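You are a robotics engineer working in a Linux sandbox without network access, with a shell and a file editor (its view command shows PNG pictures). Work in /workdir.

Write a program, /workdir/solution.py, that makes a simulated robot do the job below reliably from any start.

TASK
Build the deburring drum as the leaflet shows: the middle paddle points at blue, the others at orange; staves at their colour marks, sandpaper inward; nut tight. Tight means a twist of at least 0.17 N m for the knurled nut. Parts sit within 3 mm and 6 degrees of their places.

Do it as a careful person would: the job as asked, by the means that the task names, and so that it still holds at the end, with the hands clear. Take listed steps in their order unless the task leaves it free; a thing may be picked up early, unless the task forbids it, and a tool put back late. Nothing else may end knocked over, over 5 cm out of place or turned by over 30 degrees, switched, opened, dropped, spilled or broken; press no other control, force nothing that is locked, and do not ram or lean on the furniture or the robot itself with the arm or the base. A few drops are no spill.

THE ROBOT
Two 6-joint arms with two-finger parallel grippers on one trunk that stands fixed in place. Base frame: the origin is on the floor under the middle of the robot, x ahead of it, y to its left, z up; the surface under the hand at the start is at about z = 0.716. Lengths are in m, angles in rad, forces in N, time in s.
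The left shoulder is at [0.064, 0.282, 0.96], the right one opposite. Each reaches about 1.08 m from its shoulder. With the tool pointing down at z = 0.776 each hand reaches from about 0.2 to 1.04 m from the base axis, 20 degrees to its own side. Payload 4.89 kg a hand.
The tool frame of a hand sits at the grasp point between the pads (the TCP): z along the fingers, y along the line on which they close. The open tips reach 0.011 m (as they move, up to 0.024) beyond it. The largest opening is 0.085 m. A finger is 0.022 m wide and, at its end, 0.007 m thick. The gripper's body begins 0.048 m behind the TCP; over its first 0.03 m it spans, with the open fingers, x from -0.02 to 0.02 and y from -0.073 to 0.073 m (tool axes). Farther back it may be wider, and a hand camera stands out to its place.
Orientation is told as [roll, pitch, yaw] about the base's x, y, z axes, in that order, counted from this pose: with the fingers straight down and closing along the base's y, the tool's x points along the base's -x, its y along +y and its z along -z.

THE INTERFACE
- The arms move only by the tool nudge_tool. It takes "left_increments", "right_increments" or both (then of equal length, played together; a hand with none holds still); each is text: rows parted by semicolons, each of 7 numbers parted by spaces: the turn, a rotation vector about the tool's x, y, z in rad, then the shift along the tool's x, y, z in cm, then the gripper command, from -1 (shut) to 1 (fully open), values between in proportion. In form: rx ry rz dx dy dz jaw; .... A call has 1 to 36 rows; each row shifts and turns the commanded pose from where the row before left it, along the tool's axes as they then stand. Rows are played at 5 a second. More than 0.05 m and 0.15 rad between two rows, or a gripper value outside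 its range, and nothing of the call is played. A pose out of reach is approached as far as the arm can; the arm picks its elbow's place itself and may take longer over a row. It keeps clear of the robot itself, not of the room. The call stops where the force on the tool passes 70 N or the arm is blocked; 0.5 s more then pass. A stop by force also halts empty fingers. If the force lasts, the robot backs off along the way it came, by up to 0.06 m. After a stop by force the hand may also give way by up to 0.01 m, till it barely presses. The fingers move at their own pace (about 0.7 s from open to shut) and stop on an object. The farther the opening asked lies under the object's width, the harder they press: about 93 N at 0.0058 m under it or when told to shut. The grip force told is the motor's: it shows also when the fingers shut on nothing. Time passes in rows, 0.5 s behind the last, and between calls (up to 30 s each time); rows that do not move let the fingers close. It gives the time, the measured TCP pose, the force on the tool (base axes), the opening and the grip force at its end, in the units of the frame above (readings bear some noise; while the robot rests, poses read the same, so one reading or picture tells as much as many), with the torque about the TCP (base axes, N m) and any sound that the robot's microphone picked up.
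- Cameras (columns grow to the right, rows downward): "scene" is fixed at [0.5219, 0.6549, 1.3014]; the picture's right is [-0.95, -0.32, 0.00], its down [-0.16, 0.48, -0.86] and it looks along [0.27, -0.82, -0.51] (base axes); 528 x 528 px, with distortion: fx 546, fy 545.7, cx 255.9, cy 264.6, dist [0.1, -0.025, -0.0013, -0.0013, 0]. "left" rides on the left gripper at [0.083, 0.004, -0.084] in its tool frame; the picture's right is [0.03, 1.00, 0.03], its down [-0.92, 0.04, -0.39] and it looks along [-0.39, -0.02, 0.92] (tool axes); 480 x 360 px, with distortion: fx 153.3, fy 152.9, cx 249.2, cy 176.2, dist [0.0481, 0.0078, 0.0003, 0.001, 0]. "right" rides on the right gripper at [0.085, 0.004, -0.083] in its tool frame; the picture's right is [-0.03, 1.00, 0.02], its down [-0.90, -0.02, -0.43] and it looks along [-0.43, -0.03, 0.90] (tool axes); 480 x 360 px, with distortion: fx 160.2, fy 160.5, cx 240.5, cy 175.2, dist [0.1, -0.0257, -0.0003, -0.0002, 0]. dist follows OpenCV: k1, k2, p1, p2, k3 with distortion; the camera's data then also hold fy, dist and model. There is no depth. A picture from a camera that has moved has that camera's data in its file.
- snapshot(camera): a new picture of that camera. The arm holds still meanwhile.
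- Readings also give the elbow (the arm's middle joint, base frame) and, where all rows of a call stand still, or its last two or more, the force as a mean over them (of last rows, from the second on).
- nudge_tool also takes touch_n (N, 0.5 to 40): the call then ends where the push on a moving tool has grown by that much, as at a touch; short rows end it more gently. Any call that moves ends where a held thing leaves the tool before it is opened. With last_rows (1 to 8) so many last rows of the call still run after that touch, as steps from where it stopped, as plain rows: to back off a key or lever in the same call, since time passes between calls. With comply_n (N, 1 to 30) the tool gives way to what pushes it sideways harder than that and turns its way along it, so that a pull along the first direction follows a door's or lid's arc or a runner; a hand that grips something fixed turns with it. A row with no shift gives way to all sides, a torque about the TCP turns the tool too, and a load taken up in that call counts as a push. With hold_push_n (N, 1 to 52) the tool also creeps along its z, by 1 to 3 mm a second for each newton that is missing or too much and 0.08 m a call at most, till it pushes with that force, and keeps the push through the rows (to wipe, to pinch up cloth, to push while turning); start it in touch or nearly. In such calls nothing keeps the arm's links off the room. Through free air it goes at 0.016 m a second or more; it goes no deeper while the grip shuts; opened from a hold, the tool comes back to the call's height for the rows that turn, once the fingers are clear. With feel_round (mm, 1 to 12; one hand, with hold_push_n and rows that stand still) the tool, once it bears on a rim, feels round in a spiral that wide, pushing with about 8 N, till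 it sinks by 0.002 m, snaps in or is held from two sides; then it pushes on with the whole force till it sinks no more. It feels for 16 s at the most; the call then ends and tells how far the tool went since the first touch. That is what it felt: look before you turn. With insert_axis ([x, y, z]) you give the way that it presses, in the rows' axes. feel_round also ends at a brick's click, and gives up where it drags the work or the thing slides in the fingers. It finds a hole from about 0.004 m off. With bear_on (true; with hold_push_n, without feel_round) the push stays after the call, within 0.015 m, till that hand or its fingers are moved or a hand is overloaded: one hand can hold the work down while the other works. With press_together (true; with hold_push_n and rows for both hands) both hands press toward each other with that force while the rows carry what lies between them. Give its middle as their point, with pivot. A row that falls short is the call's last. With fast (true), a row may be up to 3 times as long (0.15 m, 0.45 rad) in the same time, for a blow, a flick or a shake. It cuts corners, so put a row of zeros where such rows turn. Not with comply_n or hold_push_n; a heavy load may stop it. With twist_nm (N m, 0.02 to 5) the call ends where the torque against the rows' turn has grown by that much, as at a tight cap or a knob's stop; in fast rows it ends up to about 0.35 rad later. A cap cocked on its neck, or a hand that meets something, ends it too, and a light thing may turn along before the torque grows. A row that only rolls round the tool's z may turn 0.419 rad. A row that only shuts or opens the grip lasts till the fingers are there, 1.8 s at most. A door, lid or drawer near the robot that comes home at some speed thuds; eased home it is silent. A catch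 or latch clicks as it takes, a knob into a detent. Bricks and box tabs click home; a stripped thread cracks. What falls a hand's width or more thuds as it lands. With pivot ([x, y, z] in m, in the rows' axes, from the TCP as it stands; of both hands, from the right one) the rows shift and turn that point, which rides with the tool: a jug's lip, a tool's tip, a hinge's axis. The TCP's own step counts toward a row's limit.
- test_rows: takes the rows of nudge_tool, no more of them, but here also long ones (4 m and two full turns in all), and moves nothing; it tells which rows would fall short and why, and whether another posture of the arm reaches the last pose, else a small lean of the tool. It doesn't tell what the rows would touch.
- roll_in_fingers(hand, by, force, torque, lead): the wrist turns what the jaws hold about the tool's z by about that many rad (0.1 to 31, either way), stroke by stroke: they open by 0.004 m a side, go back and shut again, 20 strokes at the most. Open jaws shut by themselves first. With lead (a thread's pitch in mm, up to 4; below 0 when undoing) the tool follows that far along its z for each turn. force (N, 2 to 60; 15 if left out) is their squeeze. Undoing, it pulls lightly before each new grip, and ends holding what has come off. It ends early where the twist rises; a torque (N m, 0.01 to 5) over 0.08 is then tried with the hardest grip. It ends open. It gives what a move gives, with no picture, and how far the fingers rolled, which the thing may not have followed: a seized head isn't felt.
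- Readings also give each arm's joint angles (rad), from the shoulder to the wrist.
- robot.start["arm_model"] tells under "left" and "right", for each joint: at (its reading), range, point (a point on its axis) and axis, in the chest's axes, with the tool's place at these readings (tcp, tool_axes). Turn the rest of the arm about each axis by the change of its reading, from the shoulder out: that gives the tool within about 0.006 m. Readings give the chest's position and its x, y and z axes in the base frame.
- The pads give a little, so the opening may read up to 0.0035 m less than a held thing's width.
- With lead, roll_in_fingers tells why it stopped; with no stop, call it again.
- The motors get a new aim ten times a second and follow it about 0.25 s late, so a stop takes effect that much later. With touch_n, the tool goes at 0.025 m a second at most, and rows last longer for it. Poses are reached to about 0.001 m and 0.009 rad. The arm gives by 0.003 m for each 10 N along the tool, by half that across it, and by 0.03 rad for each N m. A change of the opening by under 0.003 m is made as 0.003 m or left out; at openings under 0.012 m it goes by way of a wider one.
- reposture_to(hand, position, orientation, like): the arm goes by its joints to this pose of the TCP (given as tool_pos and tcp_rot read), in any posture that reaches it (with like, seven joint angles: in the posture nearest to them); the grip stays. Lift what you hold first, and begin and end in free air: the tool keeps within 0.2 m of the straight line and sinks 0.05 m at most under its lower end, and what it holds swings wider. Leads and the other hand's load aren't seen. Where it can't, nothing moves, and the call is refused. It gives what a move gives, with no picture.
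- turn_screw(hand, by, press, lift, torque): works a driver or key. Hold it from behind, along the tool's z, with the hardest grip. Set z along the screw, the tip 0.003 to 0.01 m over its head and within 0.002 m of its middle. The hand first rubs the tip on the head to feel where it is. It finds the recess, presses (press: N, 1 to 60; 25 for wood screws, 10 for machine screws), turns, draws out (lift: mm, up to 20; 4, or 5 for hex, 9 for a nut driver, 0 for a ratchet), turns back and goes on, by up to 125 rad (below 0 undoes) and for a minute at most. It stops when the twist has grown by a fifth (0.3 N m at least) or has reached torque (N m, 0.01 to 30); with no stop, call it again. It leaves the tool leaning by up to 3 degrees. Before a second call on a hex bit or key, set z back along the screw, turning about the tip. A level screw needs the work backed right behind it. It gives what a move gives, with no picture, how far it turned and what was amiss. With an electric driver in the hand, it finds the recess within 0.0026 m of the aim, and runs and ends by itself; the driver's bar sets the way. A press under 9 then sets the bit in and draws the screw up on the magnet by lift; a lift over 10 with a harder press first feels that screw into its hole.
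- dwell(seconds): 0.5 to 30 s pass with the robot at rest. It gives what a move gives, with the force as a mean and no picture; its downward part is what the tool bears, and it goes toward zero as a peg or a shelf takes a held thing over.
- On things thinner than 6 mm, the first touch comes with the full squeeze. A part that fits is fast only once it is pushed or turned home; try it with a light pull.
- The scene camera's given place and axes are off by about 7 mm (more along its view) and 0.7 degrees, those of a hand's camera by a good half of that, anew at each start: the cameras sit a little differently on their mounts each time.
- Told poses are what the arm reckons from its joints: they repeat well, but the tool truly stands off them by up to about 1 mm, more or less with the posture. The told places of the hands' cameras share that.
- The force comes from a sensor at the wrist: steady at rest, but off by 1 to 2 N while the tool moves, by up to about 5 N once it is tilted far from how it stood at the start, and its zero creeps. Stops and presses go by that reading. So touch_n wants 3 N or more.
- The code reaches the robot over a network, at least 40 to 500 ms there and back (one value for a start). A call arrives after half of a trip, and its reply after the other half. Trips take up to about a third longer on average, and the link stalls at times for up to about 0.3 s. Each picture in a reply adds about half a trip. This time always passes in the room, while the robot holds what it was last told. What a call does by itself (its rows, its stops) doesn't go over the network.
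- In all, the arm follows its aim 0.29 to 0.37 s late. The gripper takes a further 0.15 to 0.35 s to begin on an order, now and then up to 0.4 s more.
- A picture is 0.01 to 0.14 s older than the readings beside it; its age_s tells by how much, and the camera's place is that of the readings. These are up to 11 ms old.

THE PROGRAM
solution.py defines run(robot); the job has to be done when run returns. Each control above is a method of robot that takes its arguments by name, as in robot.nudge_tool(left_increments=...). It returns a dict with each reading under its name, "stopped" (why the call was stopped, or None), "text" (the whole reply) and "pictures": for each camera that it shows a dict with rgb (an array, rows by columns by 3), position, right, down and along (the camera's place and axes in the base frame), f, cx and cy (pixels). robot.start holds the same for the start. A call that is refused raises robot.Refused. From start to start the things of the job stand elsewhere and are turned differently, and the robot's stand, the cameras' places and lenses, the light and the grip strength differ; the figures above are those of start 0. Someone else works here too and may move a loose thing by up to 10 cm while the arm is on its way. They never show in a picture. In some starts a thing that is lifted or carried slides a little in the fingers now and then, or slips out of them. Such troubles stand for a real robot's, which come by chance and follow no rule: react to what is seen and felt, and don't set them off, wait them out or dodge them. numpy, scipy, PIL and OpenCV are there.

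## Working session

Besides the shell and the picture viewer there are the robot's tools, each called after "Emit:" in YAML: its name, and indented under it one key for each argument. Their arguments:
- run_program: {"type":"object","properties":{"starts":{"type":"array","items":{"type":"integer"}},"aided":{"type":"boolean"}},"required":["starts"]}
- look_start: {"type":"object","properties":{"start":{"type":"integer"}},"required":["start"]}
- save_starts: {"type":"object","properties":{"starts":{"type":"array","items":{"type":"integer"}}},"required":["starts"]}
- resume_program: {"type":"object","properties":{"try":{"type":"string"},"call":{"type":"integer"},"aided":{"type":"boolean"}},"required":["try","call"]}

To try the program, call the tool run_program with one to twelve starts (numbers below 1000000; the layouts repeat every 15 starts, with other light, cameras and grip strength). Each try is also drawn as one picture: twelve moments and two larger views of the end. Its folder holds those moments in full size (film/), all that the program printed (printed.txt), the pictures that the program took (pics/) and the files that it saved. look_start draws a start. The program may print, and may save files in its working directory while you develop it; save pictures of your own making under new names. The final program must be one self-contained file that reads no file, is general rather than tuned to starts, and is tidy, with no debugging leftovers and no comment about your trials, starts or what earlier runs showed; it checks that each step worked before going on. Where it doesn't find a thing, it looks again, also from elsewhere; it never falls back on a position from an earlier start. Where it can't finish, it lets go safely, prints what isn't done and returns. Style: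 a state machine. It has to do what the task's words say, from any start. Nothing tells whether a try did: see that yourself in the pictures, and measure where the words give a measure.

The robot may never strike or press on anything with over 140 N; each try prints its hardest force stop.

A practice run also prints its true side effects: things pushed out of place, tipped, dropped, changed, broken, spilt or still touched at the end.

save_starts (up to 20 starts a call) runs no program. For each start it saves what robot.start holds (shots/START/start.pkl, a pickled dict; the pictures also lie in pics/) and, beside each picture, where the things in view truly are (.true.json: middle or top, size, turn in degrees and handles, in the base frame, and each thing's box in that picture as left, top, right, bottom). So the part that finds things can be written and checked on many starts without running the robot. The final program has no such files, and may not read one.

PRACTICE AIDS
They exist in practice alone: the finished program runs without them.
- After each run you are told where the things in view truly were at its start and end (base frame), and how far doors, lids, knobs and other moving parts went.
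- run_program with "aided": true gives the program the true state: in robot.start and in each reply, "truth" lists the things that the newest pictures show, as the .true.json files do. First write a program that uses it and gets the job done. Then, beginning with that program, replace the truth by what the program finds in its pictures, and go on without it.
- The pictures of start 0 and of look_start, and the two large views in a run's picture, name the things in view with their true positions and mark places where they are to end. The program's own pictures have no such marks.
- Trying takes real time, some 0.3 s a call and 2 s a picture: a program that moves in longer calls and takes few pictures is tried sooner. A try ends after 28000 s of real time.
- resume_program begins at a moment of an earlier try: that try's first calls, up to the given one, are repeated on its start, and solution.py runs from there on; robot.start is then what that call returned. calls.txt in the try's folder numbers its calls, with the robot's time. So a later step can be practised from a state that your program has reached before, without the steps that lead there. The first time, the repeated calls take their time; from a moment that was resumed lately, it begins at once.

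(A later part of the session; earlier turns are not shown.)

Emit:
run_program:
  starts: [157,158,159,160,161,162,163,164,165,169]

```text
start 157: the program ran to its end; ended at 806 s after 312 calls; force stops 0; side effects: none; picture: runs/048_start157/film.png
truly, at the start (base frame, m): drum base middle [0.788, -0.113, 0.794], turned 113.0 degrees; sanding stave middle [0.749, 0.127, 0.765], turned -105.0 degrees; sanding stave middle [0.768, 0.205, 0.765], turned -104.0 degrees; sanding stave middle [0.695, 0.14, 0.765], turned -104.0 degrees; sanding stave middle [0.715, 0.218, 0.765], turned 76.0 degrees; sanding stave middle [0.822, 0.191, 0.765], turned 76.0 degrees; sanding stave middle [0.802, 0.113, 0.765], turned 76.0 degrees; drum paddle middle [0.59, -0.315, 0.724], turned 113.0 degrees; drum paddle middle [0.641, -0.031, 0.724], turned -49.0 degrees; drum paddle middle [0.608, -0.194, 0.724], turned 54.0 degrees; drum end disc middle [0.788, -0.296, 0.727], turned -7.0 degrees; ball bearing middle [0.595, -0.135, 0.717], turned 106.0 degrees; drive pulley middle [0.619, 0.152, 0.721], turned -90.0 degrees; knurled nut middle [0.673, -0.15, 0.721], turned -12.0 degrees; thumb nut middle [0.666, 0.274, 0.721], turned -131.0 degrees; press punch middle [0.708, 0.381, 0.739], turned -103.0 degrees
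truly, at the end (base frame, m): drum base middle [0.791, -0.113, 0.794], turned 106.0 degrees; sanding stave middle [0.745, -0.127, 0.765], turned 107.0 degrees; sanding stave middle [0.838, -0.099, 0.765], turned -74.0 degrees; sanding stave middle [0.827, -0.147, 0.765], turned -133.0 degrees; sanding stave middle [0.756, -0.079, 0.765], turned 46.0 degrees; sanding stave middle [0.803, -0.066, 0.765], turned -14.0 degrees; sanding stave middle [0.78, -0.16, 0.765], turned 166.0 degrees; drum paddle middle [0.797, -0.119, 0.745], turned -134.0 degrees; drum paddle middle [0.785, -0.107, 0.767], turned 46.0 degrees; drum paddle middle [0.797, -0.119, 0.789], turned -134.0 degrees; drum end disc middle [0.791, -0.113, 0.818], turned 46.0 degrees; drive pulley middle [0.792, -0.113, 0.85], turned -12.0 degrees; knurled nut middle [0.791, -0.113, 0.867], turned 47.0 degrees; blue plug middle [0.536, -0.47, 0.717], turned -9.0 degrees; punch holder middle [0.678, 0.531, 0.718], turned -108.0 degrees; yellow plug middle [0.684, -0.525, 0.717], turned 15.0 degrees
GRASP: the fingers did not close on the bearing
The drum is built and its nut is tight.

start 158: the program ran to its end; ended at 899 s after 324 calls; force stops 0; side effects: none; picture: runs/048_start158/film.png
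truly, at the start (base frame, m): drum base middle [0.873, 0.065, 0.806], turned -47.0 degrees; sanding stave middle [0.914, 0.323, 0.778], turned -77.0 degrees; sanding stave middle [0.863, 0.311, 0.778], turned -77.0 degrees; sanding stave middle [0.83, 0.226, 0.778], turned -77.0 degrees; sanding stave middle [0.88, 0.237, 0.778], turned 103.0 degrees; sanding stave middle [0.931, 0.249, 0.778], turned -77.0 degrees; sanding stave middle [0.812, 0.3, 0.778], turned -77.0 degrees; drum paddle middle [0.718, 0.162, 0.74], turned -10.0 degrees; drum paddle middle [0.793, -0.087, 0.74], turned 37.0 degrees; drum paddle middle [0.761, -0.003, 0.74], turned 166.0 degrees; drum end disc middle [0.975, -0.121, 0.743], turned 177.0 degrees; ball bearing middle [1.012, 0.022, 0.734], turned 125.0 degrees; drive pulley middle [0.719, 0.07, 0.737], turned 61.0 degrees; knurled nut middle [0.792, -0.194, 0.737], turned 103.0 degrees; thumb nut middle [0.725, 0.416, 0.737], turned -103.0 degrees; press punch middle [0.73, 0.509, 0.756], turned -100.0 degrees
truly, at the end (base frame, m): drum base middle [0.833, 0.069, 0.806], turned -55.0 degrees; sanding stave middle [0.874, 0.05, 0.778], turned -115.0 degrees; sanding stave middle [0.837, 0.023, 0.778], turned -174.0 degrees; sanding stave middle [0.795, 0.042, 0.778], turned 126.0 degrees; sanding stave middle [0.791, 0.088, 0.778], turned 66.0 degrees; drum end disc middle [0.832, 0.069, 0.828], turned -174.0 degrees; drive pulley middle [0.832, 0.069, 0.859], turned 126.0 degrees; knurled nut middle [0.833, 0.069, 0.875], turned -48.0 degrees; press punch middle [0.73, 0.509, 0.756], turned -100.0 degrees; punch holder middle [0.745, 0.651, 0.735], turned -77.0 degrees; press punch middle [0.767, 0.502, 0.756], turned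 -100.0 degrees; thumb nut middle [0.725, 0.416, 0.737], turned -103.0 degrees; blue plug middle [0.708, -0.38, 0.734], turned 55.0 degrees; punch rack middle [0.786, 0.499, 0.742], turned -100.0 degrees; press punch middle [0.804, 0.495, 0.756], turned -100.0 degrees
The drum is built and its nut is tight.

start 159: the program ran to its end; ended at 802 s after 310 calls; force stops 0; side effects: none; picture: runs/048_start159/film.png
truly, at the start (base frame, m): drum base middle [0.816, -0.273, 0.788], turned -33.0 degrees; sanding stave middle [0.882, 0.015, 0.762], turned 64.0 degrees; sanding stave middle [0.838, 0.036, 0.762], turned 64.0 degrees; sanding stave middle [0.806, -0.028, 0.762], turned 64.0 degrees; sanding stave middle [0.85, -0.05, 0.762], turned 64.0 degrees; sanding stave middle [0.926, -0.007, 0.762], turned 64.0 degrees; sanding stave middle [0.894, -0.071, 0.762], turned 64.0 degrees; drum paddle middle [0.766, 0.067, 0.726], turned 51.0 degrees; drum paddle middle [0.681, -0.155, 0.726], turned -31.0 degrees; drum paddle middle [0.678, -0.343, 0.726], turned -139.0 degrees; drum end disc middle [0.727, -0.478, 0.729], turned -94.0 degrees; ball bearing middle [0.571, -0.407, 0.72], turned -6.0 degrees; drive pulley middle [0.601, -0.236, 0.723], turned -37.0 degrees; knurled nut middle [0.594, -0.364, 0.723], turned -126.0 degrees; black plug middle [0.585, -0.549, 0.721], turned -11.0 degrees; red plug middle [0.512, -0.521, 0.72], turned -59.0 degrees
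truly, at the end (base frame, m): drum base middle [0.792, -0.294, 0.788], turned -53.0 degrees; sanding stave middle [0.797, -0.337, 0.762], turned -173.0 degrees; sanding stave middle [0.758, -0.32, 0.762], turned 127.0 degrees; sanding stave middle [0.752, -0.277, 0.762], turned 67.0 degrees; drum paddle middle [0.798, -0.29, 0.784], turned -54.0 degrees; drum paddle middle [0.793, -0.302, 0.745], turned -173.0 degrees; drum paddle middle [0.786, -0.298, 0.764], turned 127.0 degrees; drum end disc middle [0.792, -0.294, 0.809], turned -174.0 degrees; ball bearing middle [0.792, -0.294, 0.827], turned 136.0 degrees; drive pulley middle [0.792, -0.294, 0.838], turned 127.0 degrees; knurled nut middle [0.792, -0.294, 0.853], turned -90.0 degrees; blue plug middle [0.487, -0.591, 0.72], turned -8.0 degrees; yellow plug middle [0.553, -0.608, 0.72], turned 23.0 degrees; red plug middle [0.512, -0.521, 0.72], turned -59.0 degrees; black plug middle [0.585, -0.549, 0.721], turned -11.0 degrees; green plug middle [0.648, -0.669, 0.72], turned -8.0 degrees
The drum is built and its nut is tight.

start 160: the program ran to its end; ended at 832 s after 319 calls; force stops 0; side effects: none; picture: runs/048_start160/film.png
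truly, at the start (base frame, m): drum base middle [0.905, 0.039, 0.8], turned -89.0 degrees; sanding stave middle [0.743, 0.331, 0.773], turned 87.0 degrees; sanding stave middle [0.74, 0.26, 0.773], turned 87.0 degrees; sanding stave middle [0.792, 0.329, 0.773], turned 87.0 degrees; sanding stave middle [0.838, 0.256, 0.773], turned -93.0 degrees; sanding stave middle [0.789, 0.258, 0.773], turned 89.0 degrees; sanding stave middle [0.841, 0.327, 0.773], turned 87.0 degrees; drum paddle middle [0.705, 0.013, 0.737], turned -76.0 degrees; drum paddle middle [0.812, 0.067, 0.737], turned -77.0 degrees; drum paddle middle [0.822, -0.097, 0.737], turned 135.0 degrees; drum end disc middle [0.95, -0.111, 0.74], turned -77.0 degrees; ball bearing middle [0.735, -0.122, 0.731], turned 76.0 degrees; drive pulley middle [0.802, 0.144, 0.735], turned -79.0 degrees; knurled nut middle [0.776, -0.147, 0.734], turned 130.0 degrees; press punch middle [0.628, 0.53, 0.754], turned -79.0 degrees; thumb nut middle [0.654, 0.438, 0.734], turned -124.0 degrees
truly, at the end (base frame, m): drum base middle [0.82, 0.02, 0.8], turned -86.0 degrees; sanding stave middle [0.802, -0.019, 0.773], turned 155.0 degrees; sanding stave middle [0.777, 0.016, 0.773], turned 95.0 degrees; sanding stave middle [0.845, -0.016, 0.773], turned -146.0 degrees; drum end disc middle [0.82, 0.02, 0.82], turned -145.0 degrees; drive pulley middle [0.82, 0.02, 0.849], turned -86.0 degrees; knurled nut middle [0.82, 0.02, 0.865], turned 16.0 degrees; press punch middle [0.628, 0.53, 0.754], turned -79.0 degrees; press punch middle [0.665, 0.537, 0.754], turned -79.0 degrees; press punch middle [0.702, 0.544, 0.754], turned -79.0 degrees; punch rack middle [0.684, 0.541, 0.74], turned -79.0 degrees; punch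 holder middle [0.658, 0.692, 0.734], turned -73.0 degrees; thumb nut middle [0.654, 0.438, 0.734], turned -124.0 degrees; press punch middle [0.739, 0.552, 0.754], turned -79.0 degrees; press bed middle [0.748, 0.759, 0.784], turned -70.0 degrees; thumb nut middle [0.758, 0.455, 0.734], turned -93.0 degrees
APPROACH: the nut is not where it was
The drum is built and its nut is tight.

start 161: the program ran to its end; ended at 818 s after 309 calls; force stops 0; side effects: none; picture: runs/048_start161/film.png
truly, at the start (base frame, m): drum base middle [0.82, 0.026, 0.801], turned -77.0 degrees; sanding stave middle [0.921, 0.215, 0.773], turned -126.0 degrees; sanding stave middle [0.839, 0.275, 0.773], turned 52.0 degrees; sanding stave middle [0.882, 0.335, 0.773], turned -126.0 degrees; sanding stave middle [0.965, 0.275, 0.773], turned -126.0 degrees; sanding stave middle [0.88, 0.245, 0.773], turned -126.0 degrees; sanding stave middle [0.924, 0.305, 0.773], turned 54.0 degrees; drum paddle middle [0.759, 0.282, 0.736], turned 39.0 degrees; drum paddle middle [0.707, 0.187, 0.736], turned 7.0 degrees; drum paddle middle [0.773, -0.114, 0.736], turned -109.0 degrees; drum end disc middle [0.88, -0.212, 0.739], turned -84.0 degrees; ball bearing middle [0.9, -0.079, 0.73], turned 61.0 degrees; drive pulley middle [0.65, -0.256, 0.733], turned 99.0 degrees; knurled nut middle [0.662, -0.077, 0.733], turned 8.0 degrees; red plug middle [0.679, -0.317, 0.73], turned -30.0 degrees; blue plug middle [0.651, -0.373, 0.73], turned 26.0 degrees
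truly, at the end (base frame, m): drum base middle [0.826, 0.026, 0.8], turned -75.0 degrees; sanding stave middle [0.783, 0.014, 0.773], turned 105.0 degrees; sanding stave middle [0.794, 0.058, 0.773], turned 45.0 degrees; sanding stave middle [0.838, 0.07, 0.773], turned -15.0 degrees; drum end disc middle [0.826, 0.026, 0.822], turned -74.0 degrees; drive pulley middle [0.826, 0.026, 0.852], turned -18.0 degrees; knurled nut middle [0.826, 0.026, 0.868], turned -28.0 degrees; press punch middle [0.746, 0.446, 0.752], turned -75.0 degrees; thumb nut middle [0.686, 0.4, 0.733], turned -91.0 degrees; blue plug middle [0.651, -0.373, 0.73], turned 26.0 degrees; press punch middle [0.782, 0.456, 0.752], turned -75.0 degrees
The drum is built and its nut is tight.

start 162: the program ran to its end; ended at 752 s after 294 calls; force stops 0; side effects: none; picture: runs/048_start162/film.png
truly, at the start (base frame, m): drum base middle [0.833, 0.175, 0.794], turned 168.0 degrees; sanding stave middle [0.775, 0.359, 0.767], turned 113.0 degrees; sanding stave middle [0.683, 0.32, 0.767], turned 113.0 degrees; sanding stave middle [0.701, 0.406, 0.767], turned 113.0 degrees; sanding stave middle [0.729, 0.339, 0.767], turned 113.0 degrees; sanding stave middle [0.747, 0.426, 0.767], turned 113.0 degrees; sanding stave middle [0.655, 0.387, 0.767], turned 113.0 degrees; drum paddle middle [0.677, 0.189, 0.73], turned -104.0 degrees; drum paddle middle [0.764, -0.125, 0.73], turned 129.0 degrees; drum paddle middle [0.647, 0.019, 0.73], turned 90.0 degrees; drum end disc middle [0.839, -0.001, 0.734], turned 88.0 degrees; ball bearing middle [0.72, 0.002, 0.725], turned 6.0 degrees; drive pulley middle [0.593, 0.129, 0.728], turned -4.0 degrees; knurled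 nut middle [0.853, -0.102, 0.728], turned 165.0 degrees; thumb nut middle [0.505, 0.438, 0.728], turned -41.0 degrees; press punch middle [0.594, 0.53, 0.745], turned -46.0 degrees
truly, at the end (base frame, m): drum base middle [0.833, 0.174, 0.794], turned 168.0 degrees; sanding stave middle [0.8, 0.203, 0.767], turned 48.0 degrees; sanding stave middle [0.791, 0.16, 0.767], turned 108.0 degrees; sanding stave middle [0.824, 0.131, 0.767], turned 168.0 degrees; sanding stave middle [0.866, 0.145, 0.767], turned -132.0 degrees; drum end disc middle [0.833, 0.174, 0.815], turned 108.0 degrees; drive pulley middle [0.833, 0.174, 0.845], turned 47.0 degrees; knurled nut middle [0.833, 0.174, 0.86], turned 68.0 degrees; press punch middle [0.594, 0.53, 0.745], turned -46.0 degrees; press punch middle [0.619, 0.554, 0.745], turned -46.0 degrees; press punch middle [0.643, 0.578, 0.745], turned -46.0 degrees; punch holder middle [0.508, 0.723, 0.726], turned -97.0 degrees; punch rack middle [0.631, 0.566, 0.732], turned -46.0 degrees; press punch middle [0.668, 0.602, 0.745], turned -46.0 degrees; thumb nut middle [0.505, 0.438, 0.728], turned -41.0 degrees; press bed middle [0.604, 0.765, 0.779], turned -88.0 degrees
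The drum is built and its nut is tight.

start 163: the program ran to its end; ended at 1533 s after 504 calls; force stops 0; side effects: none; picture: runs/048_start163/film.png
truly, at the start (base frame, m): drum base middle [0.792, -0.202, 0.8], turned 179.0 degrees; sanding stave middle [0.772, -0.006, 0.772], turned 87.0 degrees; sanding stave middle [0.873, -0.011, 0.772], turned -93.0 degrees; sanding stave middle [0.87, -0.086, 0.772], turned -94.0 degrees; sanding stave middle [0.819, -0.083, 0.772], turned 87.0 degrees; sanding stave middle [0.768, -0.081, 0.772], turned -93.0 degrees; sanding stave middle [0.823, -0.009, 0.772], turned 87.0 degrees; drum paddle middle [0.635, 0.073, 0.735], turned -73.0 degrees; drum paddle middle [0.639, -0.087, 0.735], turned -92.0 degrees; drum paddle middle [0.66, -0.316, 0.735], turned 115.0 degrees; drum end disc middle [0.756, -0.415, 0.738], turned 147.0 degrees; ball bearing middle [0.555, -0.149, 0.729], turned 59.0 degrees; drive pulley middle [0.541, -0.244, 0.732], turned -88.0 degrees; knurled nut middle [0.551, -0.372, 0.732], turned 77.0 degrees; thumb nut middle [0.612, 0.174, 0.732], turned -105.0 degrees; red plug middle [0.497, -0.53, 0.729], turned 36.0 degrees
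truly, at the end (base frame, m): drum base middle [0.797, -0.195, 0.8], turned 179.0 degrees; sanding stave middle [0.758, -0.172, 0.772], turned -121.0 degrees; sanding stave middle [0.798, -0.15, 0.772], turned -1.0 degrees; sanding stave middle [0.796, -0.24, 0.772], turned 179.0 degrees; sanding stave middle [0.758, -0.217, 0.772], turned 119.0 degrees; sanding stave middle [0.837, -0.173, 0.772], turned -61.0 degrees; sanding stave middle [0.836, -0.218, 0.772], turned -121.0 degrees; drum paddle middle [0.797, -0.203, 0.795], turned 179.0 degrees; drum paddle middle [0.79, -0.199, 0.775], turned 119.0 degrees; drum paddle middle [0.804, -0.191, 0.754], turned -61.0 degrees; drum end disc middle [0.797, -0.195, 0.821], turned 179.0 degrees; ball bearing middle [0.797, -0.195, 0.839], turned 178.0 degrees; drive pulley middle [0.797, -0.195, 0.851], turned -177.0 degrees; knurled nut middle [0.797, -0.195, 0.867], turned -66.0 degrees; blue plug middle [0.488, -0.628, 0.729], turned -12.0 degrees; red plug middle [0.497, -0.53, 0.729], turned 36.0 degrees
CARRY: stopped in row 20 (left hand): the held thing left the tool
INSERT: the orange stave does not come to rest in its seat
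INSERT: the orange stave does not come to rest in its seat
GRASP: stopped in row 8 (right hand): the held thing left the tool
CARRY: stopped in row 8 (right hand): the held thing left the tool
The drum is built and its nut is tight.

start 164: the program ran to its end; ended at 1106 s after 386 calls; force stops 0; side effects: none; picture: runs/048_start164/film.png
truly, at the start (base frame, m): drum base middle [0.873, -0.065, 0.794], turned 85.0 degrees; sanding stave middle [0.808, 0.144, 0.766], turned 98.0 degrees; sanding stave middle [0.819, 0.069, 0.766], turned 98.0 degrees; sanding stave middle [0.86, 0.152, 0.766], turned 98.0 degrees; sanding stave middle [0.911, 0.159, 0.766], turned 98.0 degrees; sanding stave middle [0.871, 0.076, 0.766], turned 98.0 degrees; sanding stave middle [0.922, 0.084, 0.766], turned -81.0 degrees; drum paddle middle [0.669, -0.297, 0.728], turned 156.0 degrees; drum paddle middle [0.62, 0.016, 0.728], turned 146.0 degrees; drum paddle middle [0.728, -0.019, 0.728], turned -39.0 degrees; drum end disc middle [0.883, -0.243, 0.731], turned -58.0 degrees; ball bearing middle [0.751, -0.122, 0.722], turned -138.0 degrees; drive pulley middle [0.646, 0.184, 0.725], turned -140.0 degrees; knurled nut middle [0.722, 0.126, 0.725], turned 172.0 degrees; press punch middle [0.688, 0.443, 0.741], turned -72.0 degrees; press punch middle [0.72, 0.453, 0.741], turned -72.0 degrees
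truly, at the end (base frame, m): drum base middle [0.735, -0.018, 0.794], turned 84.0 degrees; sanding stave middle [0.689, -0.014, 0.766], turned 84.0 degrees; sanding stave middle [0.708, -0.056, 0.766], turned 144.0 degrees; sanding stave middle [0.754, -0.06, 0.766], turned -156.0 degrees; drum paddle middle [0.739, -0.012, 0.748], turned -35.0 degrees; drum end disc middle [0.735, -0.018, 0.816], turned 24.0 degrees; drive pulley middle [0.735, -0.019, 0.847], turned -96.0 degrees; knurled nut middle [0.735, -0.018, 0.863], turned -111.0 degrees; punch holder middle [0.618, 0.58, 0.723], turned -82.0 degrees; thumb nut middle [0.63, 0.419, 0.725], turned -136.0 degrees; press punch middle [0.688, 0.443, 0.741], turned -72.0 degrees; blue plug middle [0.682, -0.451, 0.722], turned 40.0 degrees; press punch middle [0.72, 0.453, 0.741], turned -72.0 degrees; press punch middle [0.752, 0.463, 0.741], turned -72.0 degrees; punch rack middle [0.736, 0.458, 0.728], turned -72.0 degrees; press bed middle [0.77, 0.649, 0.778], turned -78.0 degrees
CALIBRATE: too few pictures show the base where it was
The drum is built and its nut is tight.

start 165: the program ran to its end; ended at 953 s after 332 calls; force stops 0; side effects: none; picture: runs/048_start165/film.png
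truly, at the start (base frame, m): drum base middle [0.857, -0.079, 0.789], turned -67.0 degrees; sanding stave middle [0.796, 0.114, 0.763], turned -83.0 degrees; sanding stave middle [0.788, 0.185, 0.763], turned -83.0 degrees; sanding stave middle [0.894, 0.125, 0.763], turned -83.0 degrees; sanding stave middle [0.845, 0.12, 0.763], turned 97.0 degrees; sanding stave middle [0.886, 0.196, 0.763], turned 97.0 degrees; sanding stave middle [0.837, 0.191, 0.763], turned -83.0 degrees; drum paddle middle [0.731, 0.106, 0.726], turned -160.0 degrees; drum paddle middle [0.729, 0.003, 0.726], turned 158.0 degrees; drum paddle middle [0.724, -0.16, 0.726], turned -103.0 degrees; drum end disc middle [0.896, -0.268, 0.73], turned 112.0 degrees; ball bearing middle [0.936, 0.05, 0.721], turned 128.0 degrees; drive pulley middle [0.963, -0.146, 0.724], turned -172.0 degrees; knurled nut middle [0.684, -0.285, 0.724], turned -174.0 degrees; blue plug middle [0.646, -0.431, 0.721], turned 16.0 degrees; red plug middle [0.696, -0.391, 0.721], turned 22.0 degrees
truly, at the end (base frame, m): drum base middle [0.864, -0.08, 0.789], turned -85.0 degrees; sanding stave middle [0.889, -0.116, 0.763], turned -145.0 degrees; sanding stave middle [0.82, -0.084, 0.763], turned 95.0 degrees; sanding stave middle [0.845, -0.119, 0.763], turned 155.0 degrees; drum end disc middle [0.864, -0.08, 0.81], turned 35.0 degrees; ball bearing middle [0.864, -0.08, 0.828], turned 100.0 degrees; drive pulley middle [0.864, -0.08, 0.839], turned 155.0 degrees; knurled nut middle [0.864, -0.08, 0.854], turned -11.0 degrees; press punch middle [0.646, 0.421, 0.741], turned -102.0 degrees; punch holder middle [0.688, 0.605, 0.723], turned -63.0 degrees; blue plug middle [0.646, -0.431, 0.721], turned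 16.0 degrees; press punch middle [0.679, 0.413, 0.741], turned -102.0 degrees; black plug middle [0.724, -0.492, 0.722], turned -25.0 degrees; press punch middle [0.713, 0.406, 0.741], turned -102.0 degrees; punch rack middle [0.696, 0.41, 0.728], turned -102.0 degrees; red plug middle [0.696, -0.391, 0.721], turned 22.0 degrees
GRASP: the fingers did not close on the paddle
The drum is built and its nut is tight.

start 169: the program ran to its end; ended at 801 s after 306 calls; force stops 0; side effects: none; picture: runs/048_start169/film.png
truly, at the start (base frame, m): drum base middle [0.892, 0.243, 0.793], turned 120.0 degrees; sanding stave middle [0.698, 0.498, 0.765], turned 81.0 degrees; sanding stave middle [0.75, 0.489, 0.765], turned 81.0 degrees; sanding stave middle [0.789, 0.405, 0.765], turned -99.0 degrees; sanding stave middle [0.738, 0.414, 0.765], turned 82.0 degrees; sanding stave middle [0.686, 0.422, 0.765], turned -99.0 degrees; sanding stave middle [0.802, 0.481, 0.765], turned 81.0 degrees; drum paddle middle [0.761, 0.285, 0.726], turned -174.0 degrees; drum paddle middle [0.71, 0.14, 0.726], turned -138.0 degrees; drum paddle middle [0.704, 0.049, 0.726], turned 144.0 degrees; drum end disc middle [0.902, 0.051, 0.73], turned -103.0 degrees; ball bearing middle [0.79, 0.172, 0.72], turned -99.0 degrees; drive pulley middle [0.88, -0.07, 0.724], turned 41.0 degrees; knurled nut middle [0.755, -0.109, 0.723], turned -87.0 degrees; red plug middle [0.796, -0.197, 0.72], turned 12.0 degrees; thumb nut middle [0.62, 0.521, 0.723], turned -135.0 degrees
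truly, at the end (base frame, m): drum base middle [0.892, 0.241, 0.793], turned 117.0 degrees; sanding stave middle [0.851, 0.219, 0.765], turned 117.0 degrees; sanding stave middle [0.852, 0.265, 0.765], turned 57.0 degrees; sanding stave middle [0.893, 0.287, 0.765], turned -2.0 degrees; sanding stave middle [0.933, 0.262, 0.765], turned -63.0 degrees; drum paddle middle [0.898, 0.236, 0.747], turned -123.0 degrees; drum end disc middle [0.891, 0.24, 0.816], turned -123.0 degrees; drive pulley middle [0.892, 0.241, 0.847], turned 58.0 degrees; knurled nut middle [0.892, 0.241, 0.863], turned 21.0 degrees; press punch middle [0.622, 0.627, 0.74], turned -77.0 degrees; press punch middle [0.655, 0.635, 0.74], turned -77.0 degrees; thumb nut middle [0.62, 0.521, 0.723], turned -135.0 degrees; press punch middle [0.689, 0.643, 0.74], turned -77.0 degrees; punch rack middle [0.672, 0.639, 0.727], turned -77.0 degrees; press punch middle [0.722, 0.651, 0.74], turned -77.0 degrees; punch holder middle [0.587, 0.84, 0.722], turned -53.0 degrees
The drum is built and its nut is tight.
```

```bash
cd /workdir && ls && ls runs | tail -15 && cat runs/048_start163/printed.txt | head -80 && wc -l src/* && cat dev/t_154.py && cat dev/verify.py && cat dev/mo.py
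```

```text
build.sh
dev
pics
runs
shots
showtruth.py
solution.py
src
start0
summ.py
v
045_start156
047_start229
047_start230
047_start231
047_start232
048_start157
048_start158
048_start159
048_start160
048_start161
048_start162
048_start163
048_start164
048_start165
048_start169
CARRY: stopped in row 20 (left hand): the held thing left the tool
INSERT: the orange stave does not come to rest in its seat
INSERT: the orange stave does not come to rest in its seat
GRASP: stopped in row 8 (right hand): the held thing left the tool
CARRY: stopped in row 8 (right hand): the held thing left the tool
The drum is built and its nut is tight.
   161 src/a_geom.py
    47 src/b_hand.py
   117 src/c_view.py
   194 src/d_shapes.py
   234 src/e_vision.py
    89 src/f_terrain.py
   216 src/g_arm.py
   301 src/h_bench.py
   334 src/i_plan.py
   503 src/j_job.py
  2196 total
exec(open('/workdir/dev/base.py').read())
def dbg(*a): pass
dbg_fit=dbg_seek=dbg
D='/workdir/runs/045_start154/pics/'
st=pickle.load(open('/workdir/shots/154/start.pkl','rb'))
class R:
    class Refused(Exception):pass
R.start=st;J=Job(R);B=J.bench
def load(f,gap):
    p=json.load(open(f[:-4]+'.json'));p['rgb']=cv2.imread(f)[...,::-1];v=View(p,J.arms['right' in f].camera,gap);v.raw=p['rgb'];return v
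F={int(os.path.basename(f)[:3]):f for f in sorted(glob.glob(D+'*.png')) if '/000' not in f};Q=sorted(F)
def look_at(*a): J.views.append(load(F[Q.pop(0)],.085));return J.views[-1]
J.look_at=look_at;s=State.SURVEY
while s is not State.CHOOSE: s=getattr(J,s.name.lower())()
for step in J.steps[:5]:
    for seat in step:
        t=[t for t in B.all(seat.kind) if t.holder is not J.base and t.colour==seat.colour][0];t.put(seat.local,J.base);seat.part=t
disc=B.all(DISC)[0];base=J.base
print('last seen',B.still_there(base,[load(F[268],.014)]),base.position)
if __name__=='__main__' and sys.argv[0].endswith('154.py'):
    home=base.pose;B.missing=[disc,base]
    for ns in ((281,283),(294,296,298,300),(294,296,298,300,302,306,308,310,313,315,317)):
        top=TopView([load(F[n],.04) for n in ns],B.height)
        for name,z in (('bare',BASE.zones),('laden',[('other',BASE.zones[0][1])]+BASE.zones[1:])):
            print(ns[-1],name,[(round(s,2),w[:2,3]) for s,w in top.sightings(z,B.size,[0],5)])
exec(open('/workdir/dev/base.py').read())
B={142:(.796,-.112,.794),143:(.833,.116,.806),144:(.789,-.263,.788),145:(.85,.052,.8),146:(.827,.026,.8),147:(.837,.17,.794),148:(.791,-.203,.8),149:(.847,-.062,.794),150:(.852,-.076,.789),151:(.821,.019,.791)}
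A=[];Z=[]
for s,b in B.items():
    V=[]
    for f in sorted(glob.glob(f'/workdir/runs/044_start{s}/pics/*.png')):
        if 'scene' in f: continue
        p=json.load(open(f[:-4]+'.json'));p['rgb']=cv2.imread(f)[...,::-1];v=View(p,Camera(p,np.eye(4)),.03);v.raw=p['rgb'];v.n=f.split('/')[-1][:3];V.append(v)
    def crop(v,c,r):
        c=np.array(c);u=v.project(c);h=r*v.focal[0]/length(v.eye-c);M=np.array([[150/h,0,150-u[0]*150/h],[0,150/h,150-u[1]*150/h]])
        return cv2.warpAffine(v.raw,M,(300,300),flags=cv2.INTER_CUBIC)
    c=np.array(b)-(0,0,.025)
    def blue(v):
        if length(v.eye-c)>.3 or (c-v.eye)@v.pose[:3,2]<.08 or length(v.project(c)-v.middle)>110: return 0
        i=crop(v,c,.06).astype(float);return ((i[...,2]>1.5*i[...,0]+10)&(i[...,2]>1.25*i[...,1])).mean()*(i.min(2)<170)[100:200,100:200].mean()
    v=[v for v in V if blue(v)>.03][-1];A.append(label(255*(crop(v,c,.085)/255.)**.75,f'{s} {v.n}'));Z.append(label(crop(V[-1],c+(0,0,.06),.08),s))
montage(A+Z,5,'/tmp/verify.png')
import sys,glob
from PIL import Image, ImageDraw
d=glob.glob('/workdir/runs/'+sys.argv[1].replace('_','_start'))[0]
fs=[glob.glob(f'{d}/pics/{int(n):03d}_*.png')[0] for n in sys.argv[2:]]
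c=min(3,len(fs));W=Image.new('RGB',(480*c,360*((len(fs)+c-1)//c)))
for k,f in enumerate(fs):
    im=Image.open(f).convert('RGB');ImageDraw.Draw(im).text((4,4),f.split('/')[-1],fill='yellow');W.paste(im,(k%c*480,k//c*360))
W.save('/tmp/m.png')
```

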